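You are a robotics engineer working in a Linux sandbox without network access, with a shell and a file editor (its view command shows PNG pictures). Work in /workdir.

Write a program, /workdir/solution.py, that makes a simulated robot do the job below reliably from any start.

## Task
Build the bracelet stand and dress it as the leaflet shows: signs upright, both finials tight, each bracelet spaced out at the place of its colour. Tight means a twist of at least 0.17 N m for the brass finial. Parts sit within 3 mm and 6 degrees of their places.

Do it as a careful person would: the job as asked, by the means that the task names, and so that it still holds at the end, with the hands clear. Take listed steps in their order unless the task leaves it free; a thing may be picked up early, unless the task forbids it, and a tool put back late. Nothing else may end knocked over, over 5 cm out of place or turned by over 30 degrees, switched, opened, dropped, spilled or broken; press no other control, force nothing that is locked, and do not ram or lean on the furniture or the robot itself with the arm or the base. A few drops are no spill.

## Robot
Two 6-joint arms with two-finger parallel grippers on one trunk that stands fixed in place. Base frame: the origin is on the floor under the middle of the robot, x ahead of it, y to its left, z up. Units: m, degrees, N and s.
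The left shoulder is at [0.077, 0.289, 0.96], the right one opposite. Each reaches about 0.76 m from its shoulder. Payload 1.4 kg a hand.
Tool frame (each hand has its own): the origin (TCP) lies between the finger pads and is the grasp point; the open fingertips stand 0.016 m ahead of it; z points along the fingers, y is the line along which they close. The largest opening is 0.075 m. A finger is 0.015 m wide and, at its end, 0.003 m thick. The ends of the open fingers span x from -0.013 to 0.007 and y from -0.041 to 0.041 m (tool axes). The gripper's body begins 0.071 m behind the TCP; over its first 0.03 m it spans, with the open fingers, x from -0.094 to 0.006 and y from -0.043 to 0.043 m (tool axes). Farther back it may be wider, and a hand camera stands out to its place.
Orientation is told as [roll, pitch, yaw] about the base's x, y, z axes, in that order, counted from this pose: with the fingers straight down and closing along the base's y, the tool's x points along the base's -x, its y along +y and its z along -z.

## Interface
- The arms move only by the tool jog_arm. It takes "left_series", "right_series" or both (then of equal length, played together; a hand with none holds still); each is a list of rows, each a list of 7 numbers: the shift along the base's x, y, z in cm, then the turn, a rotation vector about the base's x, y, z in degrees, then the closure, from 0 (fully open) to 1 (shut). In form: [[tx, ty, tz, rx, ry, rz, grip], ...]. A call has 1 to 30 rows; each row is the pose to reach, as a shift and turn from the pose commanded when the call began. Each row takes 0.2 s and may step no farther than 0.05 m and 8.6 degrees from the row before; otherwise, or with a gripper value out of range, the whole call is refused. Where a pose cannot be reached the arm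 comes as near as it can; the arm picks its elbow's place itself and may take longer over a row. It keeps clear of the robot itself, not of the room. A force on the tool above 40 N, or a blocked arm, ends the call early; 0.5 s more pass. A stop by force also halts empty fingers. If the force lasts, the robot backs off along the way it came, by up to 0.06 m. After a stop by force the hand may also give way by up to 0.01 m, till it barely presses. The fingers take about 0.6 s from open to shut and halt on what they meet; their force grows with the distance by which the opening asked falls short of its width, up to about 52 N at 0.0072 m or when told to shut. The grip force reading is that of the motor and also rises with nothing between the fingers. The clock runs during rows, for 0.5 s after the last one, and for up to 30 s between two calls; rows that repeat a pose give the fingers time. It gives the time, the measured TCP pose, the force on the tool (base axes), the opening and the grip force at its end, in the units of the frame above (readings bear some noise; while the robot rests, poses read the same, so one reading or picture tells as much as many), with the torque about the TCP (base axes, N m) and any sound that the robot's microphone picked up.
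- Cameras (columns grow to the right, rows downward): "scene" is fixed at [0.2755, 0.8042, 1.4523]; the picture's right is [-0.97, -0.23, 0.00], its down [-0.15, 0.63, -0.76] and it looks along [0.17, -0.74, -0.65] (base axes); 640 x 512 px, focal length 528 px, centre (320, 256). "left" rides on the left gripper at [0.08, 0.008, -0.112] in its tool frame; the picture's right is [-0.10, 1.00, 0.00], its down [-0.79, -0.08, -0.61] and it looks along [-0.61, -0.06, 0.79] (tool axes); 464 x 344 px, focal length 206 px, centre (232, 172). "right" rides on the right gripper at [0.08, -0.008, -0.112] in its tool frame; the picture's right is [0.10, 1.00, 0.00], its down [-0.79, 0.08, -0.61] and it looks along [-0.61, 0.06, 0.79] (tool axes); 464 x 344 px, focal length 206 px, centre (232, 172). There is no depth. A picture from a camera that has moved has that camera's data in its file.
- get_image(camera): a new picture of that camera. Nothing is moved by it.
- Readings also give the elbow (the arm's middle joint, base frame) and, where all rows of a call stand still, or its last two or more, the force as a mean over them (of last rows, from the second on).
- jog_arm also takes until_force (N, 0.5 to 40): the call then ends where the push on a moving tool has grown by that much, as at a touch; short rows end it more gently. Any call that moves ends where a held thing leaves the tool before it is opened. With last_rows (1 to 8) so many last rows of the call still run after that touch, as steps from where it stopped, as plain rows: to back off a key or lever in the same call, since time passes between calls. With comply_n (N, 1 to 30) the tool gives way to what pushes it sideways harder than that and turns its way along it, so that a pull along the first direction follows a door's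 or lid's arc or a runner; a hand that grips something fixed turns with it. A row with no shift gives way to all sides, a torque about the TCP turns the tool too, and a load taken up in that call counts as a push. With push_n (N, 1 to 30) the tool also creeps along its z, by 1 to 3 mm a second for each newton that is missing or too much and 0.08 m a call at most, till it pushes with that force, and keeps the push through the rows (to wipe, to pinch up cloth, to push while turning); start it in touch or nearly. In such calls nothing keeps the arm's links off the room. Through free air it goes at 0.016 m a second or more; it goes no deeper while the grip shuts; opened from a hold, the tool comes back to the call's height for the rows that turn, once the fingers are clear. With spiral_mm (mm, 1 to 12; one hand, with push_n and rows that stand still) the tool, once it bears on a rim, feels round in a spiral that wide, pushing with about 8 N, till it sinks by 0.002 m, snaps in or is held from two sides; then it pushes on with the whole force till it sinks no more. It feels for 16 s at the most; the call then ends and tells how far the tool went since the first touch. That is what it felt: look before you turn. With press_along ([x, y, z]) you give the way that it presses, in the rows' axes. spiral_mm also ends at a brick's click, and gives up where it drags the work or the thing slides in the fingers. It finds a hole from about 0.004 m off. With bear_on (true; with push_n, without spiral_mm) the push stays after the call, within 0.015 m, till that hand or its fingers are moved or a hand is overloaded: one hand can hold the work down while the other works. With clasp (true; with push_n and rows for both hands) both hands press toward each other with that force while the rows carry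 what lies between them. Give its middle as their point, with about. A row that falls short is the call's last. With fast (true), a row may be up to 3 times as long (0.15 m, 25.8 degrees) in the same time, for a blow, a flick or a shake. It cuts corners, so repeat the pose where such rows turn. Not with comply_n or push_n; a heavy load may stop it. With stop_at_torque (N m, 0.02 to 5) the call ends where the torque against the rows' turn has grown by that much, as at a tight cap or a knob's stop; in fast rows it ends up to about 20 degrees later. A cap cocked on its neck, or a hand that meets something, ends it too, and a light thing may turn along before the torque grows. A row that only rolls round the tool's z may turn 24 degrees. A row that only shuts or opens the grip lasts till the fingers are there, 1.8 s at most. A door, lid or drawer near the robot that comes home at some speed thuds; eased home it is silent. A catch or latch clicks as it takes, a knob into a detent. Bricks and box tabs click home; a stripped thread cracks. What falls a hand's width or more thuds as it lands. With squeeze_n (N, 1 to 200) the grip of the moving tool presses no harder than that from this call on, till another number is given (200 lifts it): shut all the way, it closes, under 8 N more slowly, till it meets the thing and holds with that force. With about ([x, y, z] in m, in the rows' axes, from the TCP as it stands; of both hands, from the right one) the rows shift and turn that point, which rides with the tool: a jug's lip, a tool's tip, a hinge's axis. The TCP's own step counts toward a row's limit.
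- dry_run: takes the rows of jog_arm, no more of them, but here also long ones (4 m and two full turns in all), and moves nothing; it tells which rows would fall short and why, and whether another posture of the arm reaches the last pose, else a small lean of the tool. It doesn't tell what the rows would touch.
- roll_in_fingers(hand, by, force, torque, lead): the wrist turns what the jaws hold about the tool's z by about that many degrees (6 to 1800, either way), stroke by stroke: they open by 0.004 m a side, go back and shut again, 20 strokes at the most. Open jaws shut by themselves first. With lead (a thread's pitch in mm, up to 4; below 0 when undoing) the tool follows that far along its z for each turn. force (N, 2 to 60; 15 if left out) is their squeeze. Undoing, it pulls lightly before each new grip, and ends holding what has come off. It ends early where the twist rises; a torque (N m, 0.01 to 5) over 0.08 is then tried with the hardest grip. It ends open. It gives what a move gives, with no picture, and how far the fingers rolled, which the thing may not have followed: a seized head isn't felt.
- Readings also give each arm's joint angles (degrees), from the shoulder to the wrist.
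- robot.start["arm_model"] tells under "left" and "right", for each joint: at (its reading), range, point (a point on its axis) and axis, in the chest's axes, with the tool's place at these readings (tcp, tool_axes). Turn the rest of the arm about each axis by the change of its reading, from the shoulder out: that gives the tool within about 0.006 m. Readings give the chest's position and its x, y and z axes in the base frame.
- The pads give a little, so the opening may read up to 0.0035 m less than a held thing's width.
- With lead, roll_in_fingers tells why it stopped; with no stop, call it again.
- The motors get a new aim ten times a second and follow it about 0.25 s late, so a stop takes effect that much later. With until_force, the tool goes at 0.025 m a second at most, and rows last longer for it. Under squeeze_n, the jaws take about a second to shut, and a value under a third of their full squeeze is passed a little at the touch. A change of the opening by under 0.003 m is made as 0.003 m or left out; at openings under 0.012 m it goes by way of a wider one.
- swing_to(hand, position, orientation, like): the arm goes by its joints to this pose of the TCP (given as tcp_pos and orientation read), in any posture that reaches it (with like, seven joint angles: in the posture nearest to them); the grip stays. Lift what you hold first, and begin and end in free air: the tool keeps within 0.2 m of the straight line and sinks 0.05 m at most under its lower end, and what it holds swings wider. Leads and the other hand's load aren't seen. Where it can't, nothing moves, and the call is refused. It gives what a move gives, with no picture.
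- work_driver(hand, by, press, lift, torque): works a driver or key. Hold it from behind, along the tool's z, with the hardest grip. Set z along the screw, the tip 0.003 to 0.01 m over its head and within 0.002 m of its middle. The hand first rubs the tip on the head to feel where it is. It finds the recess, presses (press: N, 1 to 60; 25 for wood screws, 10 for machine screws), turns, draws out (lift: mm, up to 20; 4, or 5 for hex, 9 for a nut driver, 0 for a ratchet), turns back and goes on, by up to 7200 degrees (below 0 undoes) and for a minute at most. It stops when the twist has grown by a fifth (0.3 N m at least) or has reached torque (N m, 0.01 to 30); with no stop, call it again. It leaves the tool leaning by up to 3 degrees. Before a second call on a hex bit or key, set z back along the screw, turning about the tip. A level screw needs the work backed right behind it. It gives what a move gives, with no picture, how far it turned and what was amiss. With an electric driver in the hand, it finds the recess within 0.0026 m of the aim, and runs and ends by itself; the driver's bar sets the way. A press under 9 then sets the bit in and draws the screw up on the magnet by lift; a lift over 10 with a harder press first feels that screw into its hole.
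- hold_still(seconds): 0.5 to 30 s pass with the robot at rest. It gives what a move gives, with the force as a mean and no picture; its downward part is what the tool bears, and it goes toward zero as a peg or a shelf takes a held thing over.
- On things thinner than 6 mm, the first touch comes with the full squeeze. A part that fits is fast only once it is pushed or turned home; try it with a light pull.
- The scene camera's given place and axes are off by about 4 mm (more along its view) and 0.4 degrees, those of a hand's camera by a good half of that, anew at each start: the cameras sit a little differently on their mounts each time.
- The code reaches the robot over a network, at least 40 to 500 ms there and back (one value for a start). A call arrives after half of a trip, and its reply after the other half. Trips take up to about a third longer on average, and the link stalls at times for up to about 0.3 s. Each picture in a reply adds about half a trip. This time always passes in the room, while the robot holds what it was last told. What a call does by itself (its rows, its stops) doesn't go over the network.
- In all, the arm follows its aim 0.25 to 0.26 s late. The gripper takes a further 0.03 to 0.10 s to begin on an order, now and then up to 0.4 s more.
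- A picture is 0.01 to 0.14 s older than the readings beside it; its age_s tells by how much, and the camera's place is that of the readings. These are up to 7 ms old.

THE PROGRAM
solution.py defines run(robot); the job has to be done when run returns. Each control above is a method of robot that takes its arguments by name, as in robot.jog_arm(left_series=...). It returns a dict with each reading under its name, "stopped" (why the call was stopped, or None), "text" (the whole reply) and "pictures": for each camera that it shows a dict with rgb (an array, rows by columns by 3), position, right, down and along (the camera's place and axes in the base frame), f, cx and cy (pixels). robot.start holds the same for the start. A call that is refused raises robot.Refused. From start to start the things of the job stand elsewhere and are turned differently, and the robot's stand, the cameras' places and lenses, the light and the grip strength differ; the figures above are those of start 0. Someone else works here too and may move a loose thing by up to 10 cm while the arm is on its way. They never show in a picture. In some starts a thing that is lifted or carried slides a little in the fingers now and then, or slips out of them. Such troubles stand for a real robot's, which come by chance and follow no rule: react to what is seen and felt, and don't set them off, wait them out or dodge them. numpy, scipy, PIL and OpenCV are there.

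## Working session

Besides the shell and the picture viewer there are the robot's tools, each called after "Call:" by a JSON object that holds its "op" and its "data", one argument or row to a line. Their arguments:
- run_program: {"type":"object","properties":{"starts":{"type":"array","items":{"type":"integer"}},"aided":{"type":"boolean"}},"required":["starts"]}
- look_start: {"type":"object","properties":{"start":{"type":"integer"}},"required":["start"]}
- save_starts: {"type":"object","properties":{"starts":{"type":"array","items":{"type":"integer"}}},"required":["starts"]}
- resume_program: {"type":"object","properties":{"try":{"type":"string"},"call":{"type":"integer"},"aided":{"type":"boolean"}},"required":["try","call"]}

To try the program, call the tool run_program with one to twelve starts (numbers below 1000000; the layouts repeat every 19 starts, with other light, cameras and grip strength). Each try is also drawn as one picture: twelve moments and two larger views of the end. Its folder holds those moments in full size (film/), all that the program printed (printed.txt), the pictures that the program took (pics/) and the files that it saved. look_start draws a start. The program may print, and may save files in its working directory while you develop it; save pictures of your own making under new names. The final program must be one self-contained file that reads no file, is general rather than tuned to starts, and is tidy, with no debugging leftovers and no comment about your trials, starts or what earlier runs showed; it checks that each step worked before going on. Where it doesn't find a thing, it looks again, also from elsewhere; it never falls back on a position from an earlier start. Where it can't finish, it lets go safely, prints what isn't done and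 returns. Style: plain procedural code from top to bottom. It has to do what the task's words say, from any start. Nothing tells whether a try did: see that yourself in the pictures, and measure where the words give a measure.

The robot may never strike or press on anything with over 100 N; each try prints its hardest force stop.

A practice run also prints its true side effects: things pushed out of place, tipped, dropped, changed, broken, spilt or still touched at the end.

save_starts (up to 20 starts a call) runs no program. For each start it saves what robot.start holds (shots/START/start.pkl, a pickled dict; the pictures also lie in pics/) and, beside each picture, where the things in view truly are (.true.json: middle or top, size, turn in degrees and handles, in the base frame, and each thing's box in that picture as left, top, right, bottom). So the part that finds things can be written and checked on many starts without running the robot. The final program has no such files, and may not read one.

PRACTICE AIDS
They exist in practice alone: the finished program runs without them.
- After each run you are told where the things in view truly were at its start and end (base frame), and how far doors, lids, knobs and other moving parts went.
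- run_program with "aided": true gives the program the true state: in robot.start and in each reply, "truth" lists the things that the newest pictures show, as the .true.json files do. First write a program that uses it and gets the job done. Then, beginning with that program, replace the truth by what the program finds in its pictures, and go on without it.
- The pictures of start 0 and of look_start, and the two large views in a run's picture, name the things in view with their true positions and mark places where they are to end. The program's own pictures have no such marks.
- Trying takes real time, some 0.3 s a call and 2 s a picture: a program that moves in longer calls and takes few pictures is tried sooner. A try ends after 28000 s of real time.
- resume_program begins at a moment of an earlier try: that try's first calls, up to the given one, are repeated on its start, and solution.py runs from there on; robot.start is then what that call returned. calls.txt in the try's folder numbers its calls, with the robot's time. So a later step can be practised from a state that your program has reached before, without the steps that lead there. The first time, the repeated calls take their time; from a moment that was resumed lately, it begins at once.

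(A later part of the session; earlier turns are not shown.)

```bash
cd /workdir/dev; cat src/p3_vision.py src/p4_calib.py
```

```text
# ---------------------------------------------------------------- pictures

def colour_tables():
    """For each colour bin: how much likelier each material is than the background, and which dye it shows."""
    bins = np.stack(np.meshgrid(*[low + (np.arange(n) + 0.5) * step for low, step, n in COLOUR_BINS], indexing="ij"), -1)
    bins, model = bins.reshape(-1, 1, 3), np.array(list(MATERIALS.values()))
    spread = np.sqrt(model[:, 3:] ** 2 + (np.array([0.015, 0.02, 0]) * (0.7 - np.minimum(bins[..., 2:], 0))) ** 2)
    likely = np.exp(-0.5 * (((bins - model[:, :3]) / spread) ** 2).sum(-1)) / spread.prod(-1) + 1
    verdicts = np.clip(np.log(2 * likely / (likely.mean(1) + likely[:, 0])[:, None]) / 1.5, -1, 1)
    walnut, oak, paper, laced = [verdicts[:, MATERIAL[name]] for name in ("walnut", "oak", "paper", "laced")]
    tints, rays = bins[:, 0, :2] - LACE, np.array(list(HUES.values())) - LACE
    dyes = (unit(tints) @ unit(rays).T > 0.95) & ((np.linalg.norm(tints, axis=1) > 0.3) & (np.maximum(walnut, oak) < 0.3))[:, None]
    laced[:] = np.max([2 * dyes.any(1) - 1, laced, 0.5 * paper], 0)
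    return verdicts.astype(np.float32), dyes


LACE = (0.12, -0.17)
HUES = {"teal": (-1.0, 0.08), "blue": (-0.4, 0.6), "purple": (0.43, 0.55), "red": (0.85, -0.02),
        "orange": (0.75, -0.52), "yellow": (0.22, -1.1), "green": (-0.6, -0.6)}
COLOUR_BINS = [(-1.0, 0.025, 104), (-1.5, 0.03, 84), (-3.0, 0.25, 14)]
COLOUR_TABLE, DYE_TABLE = colour_tables()


def project(picture, X):
    return X[..., :2] / np.maximum(X[..., 2:], 1e-3) * picture["f"] + picture["centre"]


def in_sight(picture, X, pixels):
    """Whether points fall on a part of the picture that the gripper leaves free, and their places in it."""
    rows, columns = picture["free"].shape
    u = np.clip(pixels[..., 0] + 0.5, 0, columns - 1).astype(np.int32)
    v = np.clip(pixels[..., 1] + 0.5, 0, rows - 1).astype(np.int32)
    place = v * columns + u
    return picture["free"].ravel()[place] & (X[..., 2] > 0.02), place


def gripper_pieces(width):
    """Corners of convex pieces (tool frame) that cover the fingers and the gripper's body."""
    tip = np.array([[5, 0, 15], [-10, 0, 15], [5, 3, 15], [5, 8, -12], [-26, 0, -8], [5, 0, -30]]) / 1000
    root = np.array([[5, 8, -12], [5, 24, -50], [5, 0, -60], [5, 14, -70], [-26, 0, -8], [-48, 0, -29], [-92, 0, -48]]) / 1000
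    body = np.array([[x, y, z] for x, z in ((7, -64), (7, -95), (-94, -50), (-94, -95)) for y in (-44, 44)]) / 1000
    return [(piece + [0, width / 2, 0]) * [1, side, 1] for piece in (tip, root) for side in (-1, 1)] + [body]


def develop(shot, hand, mount, width, way):
    """A picture made ready for fitting: colour bins, edge directions and the part that the gripper leaves free."""
    seen_from = pose(Rotation.from_matrix(np.array([shot["right"], shot["down"], shot["along"]]).T).as_matrix(), shot["position"])
    smooth = cv2.GaussianBlur(shot["rgb"].astype(np.float32), (0, 0), 0.6)
    picture = {"hand": hand, "q": inverse(hand, seen_from @ inv(CAMERA_MOUNT[hand])), "way": way, "width": width,
               "smooth": np.round(smooth).astype(np.uint8), "f": shot["f"], "centre": np.array([shot["cx"], shot["cy"]]) - 0.5}
    free = np.zeros(smooth.shape[:2], np.uint8)
    free[3:-3, 3:-3] = 1
    for piece in gripper_pieces(width):
        outline = cv2.convexHull(np.round(project(picture, put(inv(mount), piece))).astype(np.int32))
        cv2.fillPoly(free, [outline], 0)
        cv2.polylines(free, [outline], True, 0, 5)
    picture["free"] = free > 0
    shade = np.log(smooth + 12)
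    du, dv = cv2.Sobel(shade, cv2.CV_32F, 1, 0) / 8, cv2.Sobel(shade, cv2.CV_32F, 0, 1) / 8
    uu, vv, uv = [cv2.GaussianBlur(product.sum(-1), (0, 0), 1.3) for product in (du * du, dv * dv, du * dv)]
    picture["grain"] = np.float16(np.stack([uu - vv, 2 * uv], -1) / (uu + vv + 0.004)[..., None]).reshape(-1, 2)
    return picture


def tints_of(picture, places=slice(None)):
    """Log red/green, log blue/green and log brightness of pixels."""
    shade = np.log(picture["smooth"].reshape(-1, 3)[places] + np.float32(12))
    return shade @ np.float32([[1, 0, 1 / 3], [-1, -1, 1 / 3], [0, 1, 1 / 3]])


def table_pixels(picture, eye):
    """Tints of the pixels that look at the stretch of table in front of the robot."""
    x, y = np.meshgrid(np.arange(0.3, 0.72, 0.01), np.arange(-0.5, 0.6, 0.01))
    X = put(inv(eye), np.stack([x.ravel(), y.ravel(), np.full(x.size, TABLE_Z)], -1))
    seen, place = in_sight(picture, X, project(picture, X))
    return tints_of(picture, place[seen])


def balance(picture, eye, cast):
    """Refer the colours to those of the table top, and bin them."""
    tints = table_pixels(picture, eye)
    tints = tints[np.abs(tints[:, :2] - cast[:2]).max(1) < 0.06]
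    level = np.percentile(tints[:, 2], 75) if len(tints) > 150 else cast[2]
    tints = (tints_of(picture) - np.float32([cast[0], cast[1], level])).T
    index = [np.clip((tint - low) / step, 0, n - 1).astype(int) for tint, (low, step, n) in zip(tints, COLOUR_BINS)]
    picture["bins"] = np.ravel_multi_index(index, [n for _, _, n in COLOUR_BINS]).astype(np.int32)


# ---------------------------------------------------------------- fitting shapes to pictures

def first_hit(eye, ways, frames, halves):
    """How far along each way from the eye it meets each box, in lengths of that way."""
    back = inv(frames)
    start, ways = put(back, [eye]), ways @ np.swapaxes(back[:, :3, :3], 1, 2) + 1e-12
    a, b = (-halves[:, None] - start) / ways, (halves[:, None] - start) / ways
    enter, leave = np.minimum(a, b).max(-1), np.maximum(a, b).min(-1)
    return np.where((enter < leave) & (enter > 0), enter, np.inf)


def view_of(picture, eye, covers=()):
    """A picture with its camera's pose, and the depth at which known things (kind, pose) cover it."""
    view = {"picture": picture, "eye": eye, "depth": np.full(picture["free"].size, 9, np.float16)}
    for kind, T in covers:
        cover(view, kind, T)
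    return view


def cover(view, kind, T):
    picture = view["picture"]
    depth = view["depth"].reshape(picture["free"].shape)
    for frame, half in zip(inv(view["eye"]) @ T @ SHAPES[kind]["frames"], SHAPES[kind]["cores"] + 0.001):
        corners = put(frame, CORNERS * half)
        pixels = np.clip(project(picture, corners), 0, depth.shape[::-1])
        (u0, v0), (u1, v1) = pixels.min(0).astype(int), np.ceil(pixels.max(0)).astype(int)
        if corners[:, 2].max() > 0 and u1 > u0 and v1 > v0:
            flat = (np.stack(np.meshgrid(np.arange(u0, u1, 2), np.arange(v0, v1, 2)), -1) + 0.5 - picture["centre"]) / picture["f"]
            hits = first_hit(np.zeros(3), np.insert(flat.reshape(-1, 2), 2, 1, 1), frame[None], half[None]).reshape(flat.shape[:2])
            depth[v0:v1, u0:u1] = np.minimum(depth[v0:v1, u0:u1], hits.repeat(2, 0).repeat(2, 1)[:v1 - v0, :u1 - u0])


def edges_in_view(view, T, edges):
    """Pixels and normals of edge samples at poses T in the camera, and which are outlines or creases in sight."""
    picture = view["picture"]
    X, turn = put(T, edges[:, :3]), np.swapaxes(T[..., :3, :3], -1, -2)
    eye = inv(T)[..., None, :3, 3]
    sight = unit(edges[:, :3] - eye)
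    a, b = (sight * edges[:, 6:9]).sum(-1), (sight * edges[:, 9:12]).sum(-1)
    pixels, along = project(picture, X), edges[:, 3:6] @ turn
    normal = unit((along[..., :2] * X[..., 2:] - X[..., :2] * along[..., 2:])[..., ::-1] * [1, -1])
    seen, place = in_sight(picture, X, pixels)
    seen &= view["depth"][place] > X[..., 2] - 0.004
    outline = seen & np.where(edges[:, 12] > 0, a * b < 0, (np.minimum(a, b) < -0.1) & ((a * b < 0) | (a == b)))
    crease = seen & ~outline & (edges[:, 12] == 0) & (np.maximum(a, b) < 0)
    return pixels, normal, place, outline, crease


def likeness(kind, poses, views, samples=120):
    """How well a shape at each pose fits the colours and edges of the views (-1 to 1), and how much of it is seen."""
    skin, edges = SHAPES[kind]["skin"][:samples], SHAPES[kind]["edges"][:2 * samples]
    sums = np.zeros((4, len(poses)))
    for view in views:
        picture, cameras = view["picture"], inv(view["eye"]) @ poses
        ahead = np.nonzero(cameras[:, 2, 3] > 0.3 * np.linalg.norm(cameras[:, :3, 3], axis=1))[0]
        for some in np.array_split(ahead, len(ahead) // 1000 + 1):
            T = cameras[some]
            X = put(T, skin[:, :3])
            seen, place = in_sight(picture, X, project(picture, X))
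            facing = -(unit(X) * (skin[:, 3:6] @ np.swapaxes(T[:, :3, :3], 1, 2))).sum(-1)
            near = 1 / np.maximum(np.linalg.norm(T[:, :3, 3], axis=1), 0.3) ** 2
            weight = seen * np.maximum(facing, 0) * (view["depth"][place] > X[..., 2] - 0.004)
            sums[0, some] += near * (weight * COLOUR_TABLE[picture["bins"][place], skin[:, 6].astype(int)]).sum(1)
            sums[1, some] += near * weight.sum(1)
            _, normal, place, outline, _ = edges_in_view(view, T, edges)
            grain = picture["grain"][place]
            agree = grain[..., 0] * (normal[..., 0] ** 2 - normal[..., 1] ** 2) + grain[..., 1] * 2 * normal.prod(-1)
            sums[2, some] += near * (outline * agree).sum(1)
            sums[3, some] += near * outline.sum(1)
    doubt = 0.25 * len(skin)
    return sums[0] / (sums[1] + doubt), sums[2] / (sums[3] + doubt)


def trace(view, kind, T, reach):
    """Look across each visible edge sample for the nearest clear edge in the picture."""
    picture, form = view["picture"], SHAPES[kind]
    edges = form["edges"]
    pixels, normal, _, outline, crease = edges_in_view(view, inv(view["eye"]) @ T, edges)
    seen = np.nonzero(outline | crease & (reach < 4))[0]
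    eye = (inv(T) @ view["eye"])[:3, 3]
    seen = seen[(first_hit(eye, edges[seen, :3] - eye, form["frames"], form["cores"]) > 0.995).all(0)]
    if not len(seen):
        return None
    pixels, normal, steps = pixels[seen], normal[seen], np.arange(-reach - 1, reach + 1.01, 0.5)
    profile = np.float32(0)
    for aside in (-1.2, 0, 1.2):
        where = (pixels[:, None] + normal[:, None] * steps[:, None] + aside * normal[:, None, ::-1] * [1, -1]).astype(np.float32)
        profile = profile + cv2.remap(picture["smooth"], where[..., 0], where[..., 1], cv2.INTER_LINEAR, borderMode=cv2.BORDER_REPLICATE) / 3
    slope = np.linalg.norm(profile[:, 2:] - profile[:, :-2], axis=-1)
    before, peak, after, steps = slope[:, :-2], slope[:, 1:-1], slope[:, 2:], steps[2:-2]
    strength = peak / (profile[:, 2:-2].mean(-1) + 25) * ((peak >= before) & (peak >= after))
    best = (np.sqrt(strength) * np.exp(-0.5 * (steps / (0.8 * reach)) ** 2)).argmax(1)
    a, b, c, strength = [array[np.arange(len(best)), best] for array in (before, peak, after, strength)]
    offset = steps[best] + 0.5 * np.clip(0.5 * (a - c) / (a - 2 * b + c - 1e-6), -0.5, 0.5)
    return {"points": edges[seen, :3], "pixels": pixels + normal * offset[:, None], "normal": normal, "which": seen,
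            "weight": np.clip((strength - 0.04) / 0.2, 0, 1) * np.where(outline[seen], 1, 0.4), "outline": outline[seen]}


def refine(kind, start, views, spread, reach=4, axes=None, guess=None):
    """Fit a shape's pose to the edges in the views. The pose may leave the start by the spread (3 mm, 3 degrees)
    in the given axes. Gives the pose, the share of outline found, its number of samples and the fit's information."""
    axes = pose(p=start[:3, 3]) if axes is None else axes
    stiffness = np.diag((np.array(spread, float) * np.repeat([0.001, np.pi / 180], 3)) ** -2.0)
    T, reaches = start if guess is None else guess, [reach * 0.62 ** k for k in range(8) if reach * 0.62 ** k > 2.2] + [2, 2]
    for reach in reaches:
        traces = [(view, trace(view, kind, T, reach)) for view in views]
        traces = [(view, found) for view, found in traces if found]
        if not traces:
            return start, 0.0, 0, np.zeros((6, 6))
        scale = max(0.35 * reach - 0.1, 0.6)
        for _ in range(3):
            information, pull, misses = np.zeros((6, 6)), np.zeros(6), []
            for view, found in traces:
                camera = inv(view["eye"]) @ axes
                local = put(inv(axes) @ T, found["points"])
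                X, normal = put(camera, local), found["normal"]
                miss = ((found["pixels"] - project(view["picture"], X)) * normal).sum(1)
                slope = np.c_[normal, -(normal * X[:, :2]).sum(1) / X[:, 2]] * view["picture"]["f"] / X[:, 2:] @ camera[:3, :3]
                J = np.c_[slope, np.cross(local, slope)]
                weight = found["weight"] / (1 + (miss / scale) ** 2) ** 2 / (2 * scale) ** 2
                information += J.T @ (J * weight[:, None])
                pull += J.T @ (weight * miss)
                misses.append(((np.abs(miss) < 1) & (found["weight"] > 0.1))[found["outline"]])
            off = inv(axes) @ T @ inv(start) @ axes
            step = np.linalg.solve(information + stiffness, pull - stiffness @ np.r_[off[:3, 3], np.radians(turn_of(off))])
            T = axes @ pose(rot(np.degrees(step[3:])), step[:3]) @ inv(axes) @ T
    hits = np.concatenate(misses)
    return T, hits.sum() / (len(hits) + 3), len(hits), information


# ---------------------------------------------------------------- finding things on the table

CELL = 0.004
SHARES_ROOM = [{"bracelet", "tray"}, {"short post", "tall post", "holder"}, {"cream sign", "black sign", "red sign", "rack"}]
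TABLE = np.array([[0.1, -0.8], [1.0, 0.8]])


def on_table(points, margin):
    return ((points[..., :2] >= TABLE[0] + margin) & (points[..., :2] <= TABLE[1] - margin)).all(-1)


def chart(views, low, high):
    """A grid over part of the table, for which the views' verdicts on each material are gathered height by height."""
    return {"views": views, "low": np.array(low), "size": np.ceil((np.array(high) - low) / CELL).astype(int), "layers": {}}


def layer(grid, level):
    if level not in grid["layers"]:
        x, y = np.meshgrid(*[grid["low"][k] + CELL * np.arange(grid["size"][k]) for k in (0, 1)], indexing="ij")
        points = np.stack([x.ravel(), y.ravel(), np.full(x.size, TABLE_Z + 2 * CELL * level)], -1)
        total, weights = np.zeros((x.size, len(MATERIALS)), np.float32), np.full(x.size, 1, np.float32)
        for view in grid["views"]:
            X = put(inv(view["eye"]), points)
            seen, place = in_sight(view["picture"], X, project(view["picture"], X))
            seen = np.nonzero(seen & (view["depth"][place] > X[:, 2] - 0.01))[0]
            weight = (np.maximum((X[seen] ** 2).sum(1), 0.09) ** -1.5).astype(np.float32) / 3
            total[seen] += weight[:, None] * COLOUR_TABLE[view["picture"]["bins"][place[seen]]]
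            weights[seen] += weight
        grid["layers"][level] = (total / weights[:, None]).T.reshape(-1, *x.shape).copy()
    return grid["layers"][level]


def yaws_for(kind, rest):
    period = RESTS[kind][rest][1]
    return spaced(period / 2, np.clip(0.35 / SHAPES[kind]["radius"], 5, 15))


def hunches(kind, rest, grid, count):
    """The poses on the grid, lying in one way, whose colours fit best."""
    resting, skin = RESTS[kind][rest][0], SHAPES[kind]["skin"]
    best, best_yaw = np.full(grid["size"], -1.0), np.zeros(grid["size"])
    for yaw in yaws_for(kind, rest):
        T = spin(z=yaw) @ resting
        shown = skin[skin[:, 3:6] @ T[:3, :3].T @ [-0.5, 0, 0.85] > 0.2][:48]
        score = np.zeros(grid["size"], np.float32)
        for (x, y, z), material in zip(put(T, shown[:, :3]) / CELL, shown[:, 6].astype(int)):
            score += np.roll(layer(grid, round(z / 2))[material], (-round(x), -round(y)), (0, 1)) / len(shown)
        best_yaw[score > best], best = yaw, np.maximum(best, score)
    cells = np.argwhere((best >= cv2.dilate(best, np.ones((3, 3)))) & (best > -0.3))
    cells = cells[np.argsort(-best[tuple(cells.T)])]
    cells = cells[on_table(grid["low"] + CELL * cells, 0.0)][:count]
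    places = np.c_[grid["low"] + CELL * cells, np.full(len(cells), TABLE_Z)]
    return pose(rot(best_yaw[tuple(cells.T)][:, None] * AXES[2]), places) @ resting


def scatter(T, spread, count, axes=None):
    """Poses strewn about a pose by the spread (3 mm, 3 degrees) in the given axes; the first is the pose itself."""
    steps = np.random.default_rng(1).normal(size=(count, 6)) * spread * (np.arange(count) > 0)[:, None]
    axes = pose(p=T[:3, 3]) if axes is None else axes
    return axes @ nudge(steps) @ inv(axes) @ T


def best_views(views, T, count=5):
    """The views that show a place from nearest and with least in the way."""
    merits = []
    for view in views:
        X = put(inv(view["eye"]), T[:3, 3] + CORNERS * 0.02)
        seen, place = in_sight(view["picture"], X, project(view["picture"], X))
        merits.append((seen & (view["depth"][place] > X[:, 2] - 0.03)).mean() / np.linalg.norm(X[0]) ** 2)
    return [views[k] for k in np.argsort(merits)[::-1][:count] if merits[k] > 0]


def settle_on(kind, T, views, spread):
    """Search about a pose, then fit the edges. Gives the pose and its merit."""
    for part in (1, 0.4):
        poses = scatter(T, part * np.array(spread), 120)
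        T = poses[np.argmax(sum(likeness(kind, poses, views, 60)))]
    T, found, _, _ = refine(kind, T, views, np.maximum(spread, 0.3), 3)
    colour, edge = likeness(kind, T[None], views, 200)
    return T, float(found + colour[0] + 2 * edge[0]) / 4


def closeness(kind, T, views):
    """How closely clear edges and the right colours lie where a thing at this pose would show them (up to 1)."""
    marks = [np.zeros(3)]
    for view in views:
        if found := trace(view, kind, T, 2):
            miss = ((found["pixels"] - project(view["picture"], put(inv(view["eye"]) @ T, found["points"]))) * found["normal"]).sum(1)
            marks.append((np.sqrt(found["weight"]) * np.exp(-(miss / 0.7) ** 2))[found["outline"]])
    return float(0.75 * np.concatenate(marks).mean() + 0.25 * likeness(kind, T[None], views, 200)[0][0])


def track(kind, start, views, spread, axes=None):
    """Fit a thing that is seen from near by: where it should be, unless a pose about there fits clearly better."""
    poses = scatter(start, spread, 400, axes)
    guesses = [start, start, *poses[np.argsort(-sum(likeness(kind, poses, views, 60)))[:3]]]
    fits = [refine(kind, start, views, spread, reach, axes, guess)[0] for guess, reach in zip(guesses, (3, 8, 5, 5, 5))]
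    merits = np.array([closeness(kind, T, views) for T in fits])
    best = np.argmax(merits + [0.08, 0, 0, 0, 0])
    return fits[best], merits[best]


def is_vacant(kind, poses, without=()):
    """Whether a thing could be at each pose, given those that are known."""
    mates = [other for group in SHARES_ROOM if kind in group for other in group - {kind}]
    skip = [name for name, thing in THINGS.items() if thing["kind"] in mates or thing["state"] in ("held", "guessed") or name in without]
    centres = np.array([thing["pose"][:3, 3] for name, thing in THINGS.items() if name not in skip])
    apart = np.linalg.norm(poses[..., None, :3, 3] - centres, axis=-1).min(-1)
    return (thing_room(kind, poses, ["table", *skip]) > -0.005) & (apart > min(0.02, SHAPES[kind]["radius"]) * (1 + 4 * (kind == "tray")))


def try_poses(kind, rest, poses, scores, views, tries):
    """Fit the most promising of these poses. Gives (merit, rest, pose) for each."""
    radius, found, taken = SHAPES[kind]["radius"], [], []
    slack, turn = max(4, 40 * radius), np.clip(0.25 / radius, 2.5, 10)
    spread = [slack, slack, 2 if rest == "upright" and kind != "tray" else 0, 0, 0, turn]
    poses = poses[np.argsort(-scores)[:200]]
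    for T in poses[is_vacant(kind, poses)]:
        if len(taken) < tries and all(gap(T, other)[0] > 0.0045 * slack for other in taken):
            taken.append(T)
            T, merit = settle_on(kind, T, best_views(views, T), spread)
            found.append((merit, rest, T))
    return found


def find(kind, views, rests, tries=6):
    """Likely poses of a kind of thing anywhere on the table."""
    grid, found = chart(views, TABLE[0] - 0.05, TABLE[1]), []
    for rest in rests:
        poses = hunches(kind, rest, grid, 200)
        found += try_poses(kind, rest, poses, sum(likeness(kind, poses, views, 60)), views, tries)
    return found


def search(kind, views, rests, centre, reach):
    """The same near one place, by trying every pose there."""
    steps, found = spaced(reach, max(0.005, 0.06 * SHAPES[kind]["radius"])), []
    places = np.array([[centre[0] + x, centre[1] + y, TABLE_Z] for x in steps for y in steps if np.hypot(x, y) <= reach])
    near = best_views(views, pose(p=centre), 4)
    for rest in rests:
        poses = np.vstack([moved(spin(z=yaw) @ RESTS[kind][rest][0], places) for yaw in yaws_for(kind, rest)])
        found += try_poses(kind, rest, poses, sum(likeness(kind, poses, near, 30)), views, 3)
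    return found


def hues_of(T, views):
    """For a bracelet, the share of its outside that shows each colour; white is the lack of any."""
    skin, dyes = SHAPES["bracelet"]["skin"], [np.zeros((20, len(HUES)))]
    skin = skin[skin[:, 6] == MATERIAL["laced"]]
    for view in best_views(views, T, 8):
        camera = inv(view["eye"]) @ T
        X = put(camera, skin[:, :3])
        seen, place = in_sight(view["picture"], X, project(view["picture"], X))
        seen &= (view["depth"][place] > X[:, 2] - 0.006) & ((unit(X) * (skin[:, 3:6] @ camera[:3, :3].T)).sum(1) < -0.2)
        dyes.append(DYE_TABLE[view["picture"]["bins"][place[seen]]])
    shares = np.sqrt(np.vstack(dyes).mean(0))
    return dict(zip([*HUES, "white"], [*shares, 0.45 - shares.max()]))


def find_table(grid):
    """Note the stretch that the table top covers."""
    bare = cv2.morphologyEx((layer(grid, 0)[MATERIAL["table"]] > 0.15).astype(np.uint8), cv2.MORPH_OPEN, np.ones((3, 3)))
    x, y = [grid["low"][k] + CELL * np.arange(grid["size"][k]) for k in (0, 1)]
    near = x[np.argmax(bare[:, np.abs(y) < 0.55].mean(1) > 0.12)]
    across = y[bare[(x > near) & (x < near + 0.4)].mean(0) > 0.3]
    TABLE[:] = [[near, across.min(initial=-0.5)], [near + 0.65, across.max(initial=0.5)]]


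def odd_spots(views):
    """Places on the table where something lies that isn't known, the oddest first."""
    grid = chart(views, TABLE[0] + 0.008, TABLE[1] - 0.02)
    odd = cv2.GaussianBlur(np.maximum(0.2 - layer(grid, 0)[MATERIAL["table"]], 0), (0, 0), 4)
    cells, spots = np.argwhere(odd > -1)[np.argsort(-odd.ravel())[:np.count_nonzero(odd > 0.1)]], []
    places = np.c_[grid["low"] + CELL * cells, np.full(len(cells), TABLE_Z + 0.02)]
    places = places[room_round(places[:, None], 0.0, ["table", "unknown"]) > 0.01] if len(cells) else places
    while len(places):
        spots.append(places[0])
        places = places[np.linalg.norm(places - places[0], axis=1) > 0.05]
    return spots


# ---------------------------------------------------------------- where the hands truly are

# An arm's errors (degrees and mm), row by row: joint zeros, its mount's shift and turn, its camera's shift and turn,
# and the joints' backlash, flex and play. Each has a usual value and a spread.
ERROR_MEAN = np.array([[0, 0.37, 0.29, -0.3, 0, 0], [0, 0, 0, 0, -0.97, 0], [0, 0, 0, 0, 0, 0],
                       [-0.12, -0.02, 0, -0.01, -0.05, -0.05], [0, -0.04, -0.05, -0.18, 0, 0], [0, 0, 0, -0.14, -0.19, 0]])
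ERROR_SPREAD = np.array([[0.6, 0.6, 0.6, 2.5, 2, 3], [8, 5, 2.5, 0.3, 0.35, 0], [0.4, 0.4, 0.4, 0.3, 0.3, 0.3],
                         [0.07] * 6, [0, 0.03, 0.03, 0.2, 0.2, 0], [0, 0, 0, 0.15, 0.15, 0]])
ARMS = {hand: {"errors": ERROR_MEAN, "mount": CAMERA_MOUNT[hand]} for hand in SIDE}


def joint_error(hand, q, way, errors):
    zeros, _, _, backlash, flex, play = errors
    torque = weight_torque(hand, q)
    return zeros + backlash * way + flex * torque + play * np.tanh(10 * torque)


def mount_error(hand, errors):
    return pose(p=shoulder(hand)) @ nudge(errors[1]) @ pose(p=-shoulder(hand))


def true_tool(hand, q, way=0.0, errors=None):
    """The pose of the tool at these joint readings, after the joints last moved this way."""
    errors = ARMS[hand]["errors"] if errors is None else errors
    return mount_error(hand, errors) @ forward(hand, q + joint_error(hand, q, way, errors))


def joints_for(hand, T, way=0.0):
    """The joint readings at which the tool truly has this pose; NaN where there are none."""
    errors = ARMS[hand]["errors"]
    q = inverse(hand, inv(mount_error(hand, errors)) @ T)
    return q - joint_error(hand, q - errors[0], way, errors)


def camera_on(hand, errors=None):
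    errors = ARMS[hand]["errors"] if errors is None else errors
    return nudge(errors[2]) @ ARMS[hand]["mount"]


def eye_of(picture, errors=None):
    return true_tool(picture["hand"], picture["q"], picture["way"], errors) @ camera_on(picture["hand"], errors)


def fit_mount(hand, pictures):
    """Find the camera's place on the gripper from pictures of the open fingers."""
    views = [view_of({**picture, "free": np.ones_like(picture["free"])}, CAMERA_MOUNT[hand]) for picture in pictures]
    fingers = refine("fingers", np.eye(4), views, [2.5, 2.5, 2.5, 0.02, 0.02, 0.02], 10)[0]
    ARMS[hand]["mount"] = inv(fingers) @ CAMERA_MOUNT[hand]


def fit_cast(hand, pictures):
    """Find the colour that this camera gives to the table top."""
    tints = np.vstack([table_pixels(picture, eye_of(picture)) for picture in pictures])
    ARMS[hand]["cast"] = np.median(tints[tints[:, 2] > np.percentile(tints[:, 2], 45)], 0)
    for picture in pictures:
        balance(picture, eye_of(picture), ARMS[hand]["cast"])


def rough_errors(hand, pictures):
    """Search for the joint zeros at which all pictures show the base in one place. Gives that pose, or None."""
    ARMS[hand]["errors"] = ERROR_MEAN
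    fit_cast(hand, pictures)
    views = [view_of(picture, eye_of(picture)) for picture in pictures]
    poses = hunches("slab", "upright", chart(views, (0.1, -0.5), (0.85, 0.55)), 20)
    if not len(poses):
        return None
    start = poses[np.argmax(sum(likeness("slab", poses, views)))]
    random, mean, spread = np.random.default_rng(2), np.zeros(12), np.eye(12)
    for _ in range(9):
        z = random.multivariate_normal(mean, spread, 250)
        errors = np.repeat(ERROR_MEAN[:, None], len(z), 1)
        errors[0] += z[:, :6] * ERROR_SPREAD[0]
        errors[1, :, :3] += z[:, 6:9] * ERROR_SPREAD[1, :3]
        poses = start @ nudge(np.c_[25 * z[:, 9:11], np.zeros((len(z), 3)), 5 * z[:, 11]])
        score = sum(sum(likeness("slab", view["eye"] @ inv(eye_of(view["picture"], errors)) @ poses, [view], 80)) for view in views)
        best = np.argsort(0.03 * (z[:, :9] ** 2).sum(1) - score)[:30]
        mean, spread = z[best].mean(0), 0.75 * np.cov(z[best].T) + 0.25 * spread
    ARMS[hand]["errors"] = errors[:, best].mean(1)
    return poses[best[0]]


def sighting(picture, kind, T, reach):
    """The base's pose in the camera by one picture alone, or None if that isn't clear."""
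    view = view_of(picture, eye_of(picture))
    T, share, count, information = refine(kind, T, [view], [10, 10, 10, 3, 3, 3], reach, view["eye"])
    if share < 0.8 or count < 60:
        return None
    noise = np.diag(np.repeat([0.0003, np.radians(0.06)], 3) ** 2) * (1 if kind == "base" else 25)
    weight = np.linalg.cholesky(np.linalg.inv(np.linalg.inv(information + np.eye(6)) + noise)).T
    return picture["q"], picture["way"], inv(view["eye"]) @ T, weight


def fit_errors(sightings, base):
    """Fit the arms' errors and the base's pose to the sightings of each hand. Gives the pose and each one's misfit."""
    stacks = {hand: [np.array(part) for part in zip(*found)] for hand, found in sightings.items()}
    errors_in = lambda z: zip(stacks, ERROR_MEAN + ERROR_SPREAD * z[3:].reshape(-1, 6, 6))
    base_in = lambda z: base @ nudge(np.array([z[0], z[1], 0, 0, 0, z[2]]))

    def misfits(z):
        rows = []
        for hand, errors in errors_in(z):
            q, way, seen, weight = stacks[hand]
            off = seen @ inv(base_in(z)) @ true_tool(hand, q, way, errors) @ camera_on(hand, errors)
            rows.append(np.einsum("nij,nj->ni", weight, np.c_[off[:, :3, 3], np.radians(turn_of(off))]))
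        return np.vstack(rows)

    def eased(z):
        rows = misfits(z)
        return np.r_[(rows / (1 + (rows ** 2).sum(1, keepdims=True) / 25) ** 0.35).ravel(), z[3:]]

    start = [(ARMS[hand]["errors"] - ERROR_MEAN).ravel() / np.maximum(ERROR_SPREAD.ravel(), 1e-6) for hand in stacks]
    z = least_squares(eased, np.concatenate([np.zeros(3)] + start), ftol=1e-3, max_nfev=30).x
    for hand, errors in errors_in(z):
        ARMS[hand]["errors"] = errors
    return base_in(z), np.linalg.norm(misfits(z), axis=1)


def calibrate(pictures, base, rounds=(("base", 5), ("base", 3))):
    """Improve the errors of the arms that took these pictures. Gives the base's pose, or None if they don't agree on one."""
    for kind, reach in rounds:
        found = {}
        for picture in pictures:
            found.setdefault(picture["hand"], []).extend(filter(None, [sighting(picture, kind, base, reach)]))
        if min(map(len, found.values())) < 4:
            return None
        base, misfits = fit_errors(found, pose(rot([0, 0, yaw_of(base)]), np.r_[base[:2, 3], TABLE_Z + 0.028]))
    return base if np.median(misfits) < 5 else None


def first_calibration(hand, pictures):
    """The same for an arm of which nothing is known yet."""
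    base = rough_errors(hand, pictures)
    if base is None or (base := calibrate(pictures, base, (("slab", 8), ("slab", 5)))) is None:
        return None
    views = best_views([view_of(picture, eye_of(picture)) for picture in pictures], base, 8)
    fits = [settle_on("base", base @ spin(z=yaw), views, [2, 2, 0, 0, 0, 1]) for yaw in (0, 90, 180, 270)]
    return calibrate(pictures, max(fits, key=lambda fit: fit[1])[0])
```

```bash
cd /workdir/dev; cat src/p5_room.py src/p6_move.py src/p7_look.py
```

```text
# ---------------------------------------------------------------- room to move

THINGS = {"trunk": {"kind": "trunk", "pose": np.eye(4), "state": "fixed"}}
# A finger row by row: tool z, the x where it begins, and its thickness (mm).
FINGER = [(16, -9, 3), (8, -14, 4.5), (0, -19, 6), (-10, -26, 8), (-20, -37, 11), (-30, -49, 15), (-40, -69, 19), (-48, -92, 22)]
FINGER_POINTS = np.array([[x, y, z, 0] for z, low, thick in FINGER for x in np.linspace(low, 6, 3 - low // 40) for y in (0, thick)]) / 1000
BODY_BALLS = np.array([[x, y, -86, 15] for x in (-79, -56, -32, -9) for y in (-28, 0, 28)]
                      + [[x, y, z, 0] for x in (-94, 6) for y in (-43, -21, 0, 21, 43) for z in (-71, -101)]
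                      + [[-44, 0, z, 34] for z in (-115, -140, -166)] + [[x, 0, -122, 10] for x in (10, 30, 50)]) / 1000


def arm_balls(hand, q, width):
    """Centres (..., n, 3) and radii of balls that cover an arm from the elbow to the fingertips,
    and the centres of the hand's balls as the robot itself reckons them."""
    elbow, knuckle, wrist, tool = chain(hand, q + ARMS[hand]["errors"][0])
    finger = FINGER_POINTS + [0, width / 2, 0, 0]
    own = np.vstack([finger, finger * [1, -1, 1, 1], BODY_BALLS, [0.085, 0.008 * SIDE[hand], -0.119, 0.02]])
    forearm = np.stack([elbow + part * (knuckle - elbow) for part in (0, 0.25, 0.5, 0.75, 1)], -2)
    centres = np.concatenate([put(true_tool(hand, q), own[:, :3]), put(wrist, [[-0.045, 0, 0], [0, 0, -0.037]]), forearm], -2)
    return centres, np.r_[own[:, 3], 0.04, 0.04, 0.06, 0.06, 0.055, 0.05, 0.05], put(forward(hand, q), own[:, :3])


def room_round(points, radii, skip=(), close=()):
    """The least distance from each set of points (..., n, 3) to the table and the things, up to 0.04 m.
    The things named as close are meant to be come near, so their distance counts for more."""
    flat, radii = points.reshape(-1, 3), np.broadcast_to(radii, points.shape[:-1]).ravel()
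    room = np.full(len(flat), 0.04)
    if "table" not in skip:
        room = np.minimum(room, (flat[:, 2] - radii - TABLE_Z) * (8 if "table" in close else 1))
    for name, thing in THINGS.items():
        if name not in skip and thing["state"] != "held":
            frames, halves, middles = SHAPES[thing["kind"]]["solids"]
            near = np.linalg.norm(flat - thing["pose"][:3, 3], axis=1) - radii < SHAPES[thing["kind"]]["radius"] + 0.04
            if near.any():
                apart = distance_to((thing["pose"] @ frames, halves, middles), flat[near]) - radii[near]
                room[near] = np.minimum(room[near], apart * (8 if name in close else 1))
    return room.reshape(points.shape[:-1]).min(-1, initial=0.04)


def arm_room(hand, q, width, skip=(), close=()):
    """The same for an arm, which also has to keep off both shoulders and the robot's guard round its trunk."""
    centres, radii, reckoned = arm_balls(hand, q, width)
    guard = distance_to(SHAPES["guard"]["solids"], reckoned.reshape(-1, 3)).reshape(reckoned.shape[:-1]) - radii[:-7] - 0.008
    other = np.linalg.norm(centres - shoulder(OTHER[hand]), axis=-1) - radii - 0.11
    own = np.linalg.norm(centres[..., :-5, :] - shoulder(hand), axis=-1) - radii[:-5] - 0.075
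    return np.min([room_round(centres, radii, skip, close), other.min(-1), own.min(-1), guard.min(-1)], 0)


def thing_room(kind, poses, skip=(), close=()):
    """The same for a thing at these poses."""
    form = SHAPES[kind]
    return room_round(put(poses, np.vstack([form["edges"][:90, :3], form["skin"][:40, :3]])), 0.0, skip, close)


def load_room(hand, q):
    """The room round an arm as it now grips, with what it holds."""
    arm = ARMS[hand]
    room = arm_room(hand, q, max(arm["width"], FULL_OPEN * (1 - arm["grip"])))
    return np.minimum(room, thing_room(THINGS[arm["held"]]["kind"], true_tool(hand, q) @ arm["hold"])) if arm["held"] else room


def strain(q):
    """How awkward a posture is; infinite if it is out of range."""
    margin = np.minimum(q - JOINT_RANGE[:, 0], JOINT_RANGE[:, 1] - q) - [0, 0, 20, 0, 10, 0]
    cost = (np.maximum(1 - margin / 20, 0) ** 2).sum(-1) + (((q - [0, 30, 80, 40, 90, 0]) / [150, 150, 150, 200, 120, 250]) ** 2).sum(-1)
    return np.where((margin > 2.5).all(-1), cost, np.inf)


def is_free(hand, a, b, ends, wanted):
    """Whether the straight way between two postures has the wanted room, of which less is asked near the route's ends."""
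    q = np.linspace(a, b, int(np.abs(b - a).max() / 1.5) + 2)
    asked = np.min([room - 0.003 + 0.002 * np.maximum(np.abs(q - end).max(1) - 3, 0) for end, room in ends], 0)
    return all((load_room(hand, q[k::4]) > np.minimum(asked[k::4], wanted)).all() for k in range(min(4, len(q))))


def route(hand, start, goal, wanted):
    """Postures by which the arm gets from one posture to another with the wanted room; None if there are none."""
    ends = [(q, load_room(hand, q)) for q in (start, goal)]
    if is_free(hand, start, goal, ends, wanted):
        return [goal]
    random = np.random.default_rng(3)
    parts = np.clip(random.uniform(-0.4, 1.4, (600, 1)), 0, 1)
    tools = true_tool(hand, start + parts * (goal - start))
    steps = (random.normal(size=(600, 6)) * [50, 50, 60, 12, 12, 15] + [-20, 0, 80, 0, 0, 0]) * random.uniform(0.1, 1.6, (600, 1))
    exits = [moved(T, length * way) for T in true_tool(hand, np.array([start, goal])) for way in (AXES[2], -T[:3, 2]) for length in (0.03, 0.07, 0.12)]
    nodes = joints_for(hand, np.vstack([exits, pose(rot(steps[:, 3:]) @ tools[:, :3, :3], tools[:, :3, 3] + steps[:, :3] / 1000)]))
    nodes = nodes[np.isfinite(strain(nodes))]
    nodes = np.vstack([start, goal, nodes[load_room(hand, nodes) > wanted + 0.003][:150]])
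    lengths = np.linalg.norm((nodes[:, None] - nodes) * [1, 1, 1, 0.6, 0.6, 0.3], axis=-1) + 8
    tried = set()
    for _ in range(400):
        before = dijkstra(lengths, indices=1, directed=False, return_predecessors=True)[1]
        if before[0] < 0:
            break
        way = [0]
        while way[-1] != 1:
            way.append(before[way[-1]])
        for i, j in zip(way, way[1:]):
            if (i, j) not in tried and not is_free(hand, nodes[i], nodes[j], ends, wanted):
                lengths[i, j] = lengths[j, i] = np.inf
                break
            tried.add((i, j))
        else:
            return list(nodes[way[1:]])
    return None


# ---------------------------------------------------------------- moving the arms

STIFFNESS = np.array([80, 80, 80, 10, 10, 10.0])
TOOL_FLIP = np.diag([-1.0, 1, -1])


def note(reply):
    """Keep both arms' readings, and the way in which each joint last moved."""
    for hand, arm in ARMS.items():
        R = Rotation.from_euler("xyz", reply[hand + "_orientation"], degrees=True).as_matrix() @ TOOL_FLIP
        q = inverse(hand, pose(R, reply[hand + "_tcp_pos"]))
        step = q - arm.get("q", q)
        arm["way"] = np.where(np.abs(step) > 0.15, np.sign(step), arm.get("way", 0.0))
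        arm["q"], arm["width"] = q, reply[hand + "_width"]


def tool_of(hand):
    return true_tool(hand, ARMS[hand]["q"], ARMS[hand]["way"])


def swing(robot, hand, q):
    """Send the arm to a posture near by, which also makes its aim known again."""
    T, now = forward(hand, q), ARMS[hand]["q"]
    angles = Rotation.from_matrix(T[:3, :3] @ TOOL_FLIP).as_euler("xyz", degrees=True)
    note(robot.swing_to(hand=hand, position=T[:3, 3].tolist(), orientation=angles.tolist(), like=np.insert(now, 2, 0).tolist()))
    ARMS[hand]["aim"] = np.array(q)


def play(robot, hand, aims, **options):
    """Give the motors these aims one after another, with rows in between where a step is too long."""
    arm, rows = ARMS[hand], []
    aims = np.clip(aims, JOINT_RANGE[:, 0] + 0.3, JOINT_RANGE[:, 1] - 0.3)
    for a, b in zip(np.vstack([arm["aim"], aims]), aims):
        length, angle = gap(forward(hand, a), forward(hand, b))
        rows += list(np.linspace(a, b, int(max(length / 0.04, angle / 7, np.abs(b - a).max() / 8)) + 2)[1:])
    for part in np.array_split(rows, (len(rows) + 29) // 30):
        start, tools = forward(hand, arm["aim"]), forward(hand, part)
        series = np.c_[100 * (tools[:, :3, 3] - start[:3, 3]), turn_of(tools @ inv(start)), np.full(len(part), arm["grip"])]
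        reply = robot.jog_arm(**{hand + "_series": series.tolist()}, **options)
        note(reply)
        arm["aim"] = part[-1]
        if trouble := reply["stopped"] or [reply[key] for key in reply if "out of reach" in key]:
            swing(robot, hand, arm["q"])
            raise RuntimeError(f"the {hand} arm was stopped: {trouble}")
    return reply


def lead(hand, q, way):
    """How far beyond a posture the aim has to lie for joints that move this way to get there against friction."""
    torque = weight_torque(hand, q)
    band = [0.51, 0.56, 0.95, 0.66, 0.8, 0.82] + np.abs(torque) * [0, 0.1, 0, 0.39, 0, 0]
    return way * band + [0, 0.17, -0.12, 0.12, 0, 0] + torque * [0, 0.06, 0, 0.27, 1.8, 0]


def bearing(hand, q, wrench, point):
    """How far beyond a posture the aim has to lie for the arm to bear with this force and torque on a point in the room."""
    force, lever = wrench[:3], point - true_tool(hand, q)[:3, 3]
    return np.degrees(jacobian(hand, q).T @ np.r_[force, wrench[3:] + np.cross(lever, force)] / STIFFNESS)


def follow(robot, hand, postures, extra=0.0):
    """Lead the joints through these postures, one a row, and let them rest at the last."""
    path, way, ways = np.vstack([ARMS[hand]["q"], postures]), np.zeros(6), []
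    for k in range(1, len(path)):
        ahead = path[min(k + 1, len(path) - 1)] - path[k - 1]
        way = np.where(np.abs(ahead) > 0.06, np.sign(ahead), way)
        ways.append(way)
    aims = path[1:] + lead(hand, path[1:], np.array(ways)) + extra
    return play(robot, hand, np.vstack([aims, aims[-1], aims[-1], aims[-1] - lead(hand, path[-1], way) + lead(hand, path[-1], 0)]))


def eased(length, angle, pace):
    """Fractions of a way, one a row, that start and end gently."""
    t = np.linspace(0, 1, int(max(length / pace, angle / (180 * pace))) + 4)[1:]
    return 6 * t ** 2 - 8 * t ** 3 + 3 * t ** 4


def glide(robot, hand, goal, pace=0.012):
    """Move the tool in a straight line to a pose."""
    start = tool_of(hand)
    way = np.sign(joints_for(hand, goal) - ARMS[hand]["q"])
    postures = joints_for(hand, blend(start, goal, eased(*gap(start, goal), pace)), way)
    if not np.isfinite(postures).all():
        raise RuntimeError(f"out of the {hand} arm's reach")
    follow(robot, hand, postures)


def travel(robot, hand, goal):
    """Move the arm to a posture by a free way; the narrower the way, the slower."""
    start = ARMS[hand]["q"]
    for wanted in (0.025, 0.012, 0.005):
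        if corners := route(hand, start, goal, wanted):
            legs = [a + eased(np.abs(b - a).max() / 180, 0, 0.007 + 0.6 * wanted)[:, None] * (b - a) for a, b in zip([start] + corners, corners)]
            return follow(robot, hand, np.vstack(legs))
    raise RuntimeError(f"no free way for the {hand} arm")


def grip(robot, hand, opening, squeeze=200):
    """Set the fingers to an opening; at 0 they close on what is between them."""
    ARMS[hand]["grip"] = float(np.clip(1 - opening / FULL_OPEN, 0, 1))
    play(robot, hand, [ARMS[hand]["aim"]] * 3, squeeze_n=squeeze)


def snap(robot, hand):
    """Take a picture with a hand's camera."""
    arm = ARMS[hand]
    picture = develop(robot.get_image(camera=hand)["pictures"][hand], hand, arm["mount"], arm["width"], arm["way"])
    if "cast" in arm:
        balance(picture, eye_of(picture), arm["cast"])
    return picture


# ---------------------------------------------------------------- looking round

# Tool poses of the left hand (mirrored for the right) from which the whole table is seen: x, y, z, heading, tilt, lean.
SURVEY = [(0.25, 0.52, 1.0, 0, 2, 0), (0.25, 0.28, 1.0, 0, 2, 0), (0.25, 0.05, 1.0, 0, 4, 0), (0.42, 0.07, 1.03, 0, 22, 0),
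          (0.42, 0.32, 1.03, 0, 15, 0), (0.42, 0.55, 1.03, 0, 20, 0), (0.56, 0.42, 1.04, -15, 38, 0), (0.52, 0.2, 1.03, -75, 25, -20),
          (0.4, 0.2, 1.03, -90, 25, -10), (0.3, 0.15, 1.03, -50, 20, 0), (0.36, 0.0, 1.03, 20, 25, 20), (0.3, 0.12, 1.06, 0, 35, 0),
          (0.45, 0.3, 1.03, 70, 10, 20)]
# For each kind that is searched for: the merit that a find needs, and the names of its things.
STOCK = {"leaflet": (0.1, ["leaflet"]), "bar": (0.4, ["bar 1", "bar 2"]), "tall post": (0.35, ["tall post"]),
         "red sign": (0.4, ["red sign"]), "tray": (0.3, ["tray 1", "tray 2"]), "collar": (0.45, ["collar 1", "collar 2"]),
         "finial": (0.5, ["finial 1", "finial 2"]), "bracelet": (0.42, [f"bracelet {k}" for k in range(8)])}
REST_POSE = (0.17, 0.52, 1.05, 55, 10, 0)
OUTLOOKS = np.array([downward(heading, tilt, lean) for heading in range(-135, 136, 15) for tilt in range(-15, 61, 15) for lean in (-25, 0, 25)])


def posture(hand, x, y, z, heading, tilt, lean):
    s = SIDE[hand]
    return inverse(hand, moved(downward(s * heading, tilt, s * lean), [x, s * y, z]))


def make_way(robot, hand):
    """Send the other arm to its resting place."""
    rest = posture(OTHER[hand], *REST_POSE)
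    if np.abs(ARMS[OTHER[hand]]["q"] - rest).max() > 5:
        travel(robot, OTHER[hand], rest)


def covers(*without):
    return [(thing["kind"], thing["pose"]) for name, thing in THINGS.items()
            if name not in without and thing["state"] not in ("held", "guessed")]


def look_at(robot, hand, point, distance, earlier=(), without=()):
    """A view of a point from about that far, from another side than the earlier views; None if there is no such place."""
    camera = camera_on(hand)
    sight = put(camera, [[0, -0.35 * distance, 0.94 * distance]])
    tools = moved(OUTLOOKS, point - put(OUTLOOKS, sight)[:, 0])
    q, eyes = joints_for(hand, tools), (tools @ camera)[:, :3, 3]
    sides = unit(eyes - point)
    cost = strain(q) + np.abs(q - ARMS[hand]["q"]).max(1) / 120 + 2 * (sides[:, 2] - 0.85) ** 2
    for view in earlier:
        cost = cost + 3 * np.exp(-((sides - unit(view["eye"][:3, 3] - point)) ** 2).sum(1) / 0.25)
    unseen = [name for name, thing in THINGS.items() if name in without or thing["state"] == "guessed"]
    for k in np.argsort(cost)[:min(120, np.isfinite(cost).sum())]:
        line = np.linspace(eyes[k], point + 0.05 * sides[k], 20)
        if load_room(hand, q[k]) > 0.025 and room_round(line, 0.0, unseen) > 0.008:
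            make_way(robot, hand)
            travel(robot, hand, q[k])
            picture = snap(robot, hand)
            return view_of(picture, eye_of(picture), covers(*without))
    return None


def circle(robot, hand, point, distance, count, without=()):
    """Views of a point from several sides."""
    views = []
    for _ in range(count):
        views += filter(None, [look_at(robot, hand, point, distance, views, without)])
    return views


def nearer_hand(point):
    return "left" if point[1] > 0 else "right"


def survey(robot, hand):
    """Picture the table from high up with one hand and learn its arm's errors. Gives the pictures and the base's pose."""
    make_way(robot, hand)
    grip(robot, hand, FULL_OPEN)
    pictures = []
    for place in SURVEY[::5]:
        travel(robot, hand, posture(hand, *place))
        pictures.append(snap(robot, hand))
    fit_mount(hand, pictures)
    grip(robot, hand, 0.0)
    for place in SURVEY[::-1]:
        travel(robot, hand, posture(hand, *place))
        pictures.append(snap(robot, hand))
    base = rough_errors(hand, pictures)
    if base is not None:
        pictures += [view["picture"] for view in circle(robot, hand, base[:3, 3], 0.41, 4)]
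        base = first_calibration(hand, pictures)
    if base is None:
        raise RuntimeError(f"the {hand} camera didn't show the base clearly")
    return pictures, base


def enter(name, kind, T, views, rest="upright", state="loose"):
    THINGS[name] = {"kind": kind, "pose": T, "rest": rest, "state": state}
    for view in views:
        cover(view, kind, T)


def missing(kind):
    return [name for name in STOCK[kind][1] if name not in THINGS]


def accept(kind, found, views, extra=0.0):
    """Enter the clearest of these finds as things that were missing. Tells whether there were any."""
    before = missing(kind)
    for merit, rest, T in sorted(found, key=lambda entry: -entry[0]):
        if missing(kind) and merit >= STOCK[kind][0] + extra and is_vacant(kind, T):
            enter(missing(kind)[0], kind, T, views, rest)
    return missing(kind) != before


def gather(kind, views):
    if missing(kind):
        accept(kind, find(kind, views, ["upright"]), views)


def gather_bracelets(views):
    """Bracelets lie or stand on the table, or stand in the pockets of the trays."""
    if missing("bracelet"):
        accept("bracelet", find("bracelet", views, ["upright", "lying"], 12), views, 0.1)
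    gather("tray", views)
    pockets = [THINGS[name]["pose"] @ shift(x=x / 1000, z=0.03) for name in STOCK["tray"][1] if name in THINGS for x in POCKET_X]
    while missing("bracelet") and pockets:
        found = try_poses("bracelet", "upright", np.array(pockets), np.zeros(len(pockets)), views, len(pockets))
        if not accept("bracelet", found, views):
            break


def gather_signs(views):
    """The red sign is the easiest to see; the others stand in the rack's other slots."""
    gather("red sign", views)
    if "red sign" in THINGS and "rack" not in THINGS:
        red = THINGS["red sign"]["pose"]
        red = THINGS["red sign"]["pose"] = red @ spin(z=180 * (red[0, 0] < 0))
        slots = [red @ shift(x=0.04 * k) for k in range(-2, 3)]
        fits = {kind: [settle_on(kind, T, best_views(views, T), [1.5, 1.5, 0.5, 0, 0, 1]) for T in slots] for kind in ("cream sign", "black sign")}
        orders = [(i, j) for i in range(5) for j in range(5) if len({i, j, 2}) == 3 and np.ptp([i, j, 2]) == 2]
        i, j = max(orders, key=lambda order: fits["cream sign"][order[0]][1] + fits["black sign"][order[1]][1])
        enter("cream sign", "cream sign", fits["cream sign"][i][0], views)
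        enter("black sign", "black sign", fits["black sign"][j][0], views)
        enter("rack", "rack", slots[(i + j + 2) // 3] @ shift(z=-0.022), views, state="fixed")


def gather_posts(views):
    """The tall post is the easier to see; the short one stands next to it in the holder."""
    gather("tall post", views)
    if "tall post" in THINGS and "holder" not in THINGS:
        tall = THINGS["tall post"]["pose"]
        poses = np.array([tall @ spin(z=yaw) @ shift(y=0.06) for yaw in range(0, 360, 3)])
        T = poses[np.argmax(sum(likeness("short post", poses, best_views(views, tall @ shift(z=0.06), 12))))]
        THINGS["tall post"]["pose"] = T @ shift(y=-0.06)
        enter("short post", "short post", T, views)
        enter("holder", "holder", T @ shift(y=-0.03, z=0.009), views, state="fixed")


def gather_tall(views):
    gather("leaflet", views)
    gather("bar", views)
    gather_posts(views)
    if "leaflet" in THINGS and "holder" in THINGS:
        THINGS["unknown"]["kind"] = "low clutter"


def take_stock(views):
    """Find in the views all that isn't known yet. Gives the names of what is still missing."""
    gather_tall(views)
    gather_signs(views)
    gather_bracelets(views)
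    gather("collar", views)
    gather("finial", views)
    for kind, rest in (("bracelet", "lying"), ("finial", "upright"), ("collar", "upright"), ("bracelet", "upright")):
        if missing(kind):
            spots = odd_spots(views)[:60 // len(yaws_for(kind, rest)) + 6]
            accept(kind, [entry for spot in spots for entry in search(kind, views, [rest], spot, 0.045)], views, 0.05)
    gather("tray", views)
    return [name for kind in STOCK for name in missing(kind)]


def start_afresh(pictures, base):
    """Forget all but the table and the base. Gives the pictures' views."""
    for name in list(THINGS)[1:]:
        del THINGS[name]
    THINGS["unknown"] = {"kind": "high clutter", "pose": shift(z=TABLE_Z), "state": "guessed"}
    views = [view_of(picture, eye_of(picture), covers()) for picture in pictures]
    if views:
        find_table(chart(views, (0.1, -0.8), (1.0, 0.8)))
        enter("base", "base", base, views)
    return views


def name_bracelets(views):
    """Give each bracelet the name of its colour."""
    rings = [THINGS.pop(name) for name in STOCK["bracelet"][1]]
    shares = [hues_of(ring["pose"], views) for ring in rings]
    for k, colour in zip(*linear_sum_assignment([list(share.values()) for share in shares], maximize=True)):
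        THINGS[list(shares[k])[colour] + " bracelet"] = rings[k]


def look_round(robot):
    """Learn the arms' errors and where everything is: first from high up, then from nearer."""
    start_afresh([], None)
    (left, seen_left), (right, seen_right) = survey(robot, "left"), survey(robot, "right")
    pictures, base = left + right, blend(seen_left, seen_right, [0.5])[0]
    for hand, seen in zip(SIDE, (seen_left, seen_right)):
        ARMS[hand]["errors"][1, :2] += 1000 * (base - seen)[:2, 3]
    if (base := calibrate(pictures, base, (("base", 7), ("base", 4)))) is not None:
        gather_tall(start_afresh(pictures, base))
        for hand in ("right", "left"):
            spots = [[TABLE[0, 0] + x, SIDE[hand] * y, TABLE_Z] for x, y in ((0.1, 0.2), (0.1, 0.33), (0.1, 0.46), (0.36, 0.45), (0.42, 0.27))]
            views = circle(robot, hand, base[:3, 3], 0.23, 6, ["base"]) + [look_at(robot, hand, np.array(spot), 0.27) for spot in spots]
            pictures += [view["picture"] for view in views if view]
        base = calibrate(pictures, base)
    if base is None:
        raise RuntimeError("the pictures don't agree on where the base is")
    views, visited = start_afresh(pictures, base), [np.zeros(3)]
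    for _ in range(4):
        if not (unseen := take_stock(views)):
            del THINGS["unknown"]
            name_bracelets(views)
            return views
        for spot in [spot for spot in odd_spots(views) if np.linalg.norm(spot - visited, axis=1).min() > 0.04][:3]:
            visited.append(spot)
            views += circle(robot, nearer_hand(spot), spot, 0.24, 3)
    raise RuntimeError("not found: " + ", ".join(unseen))
```

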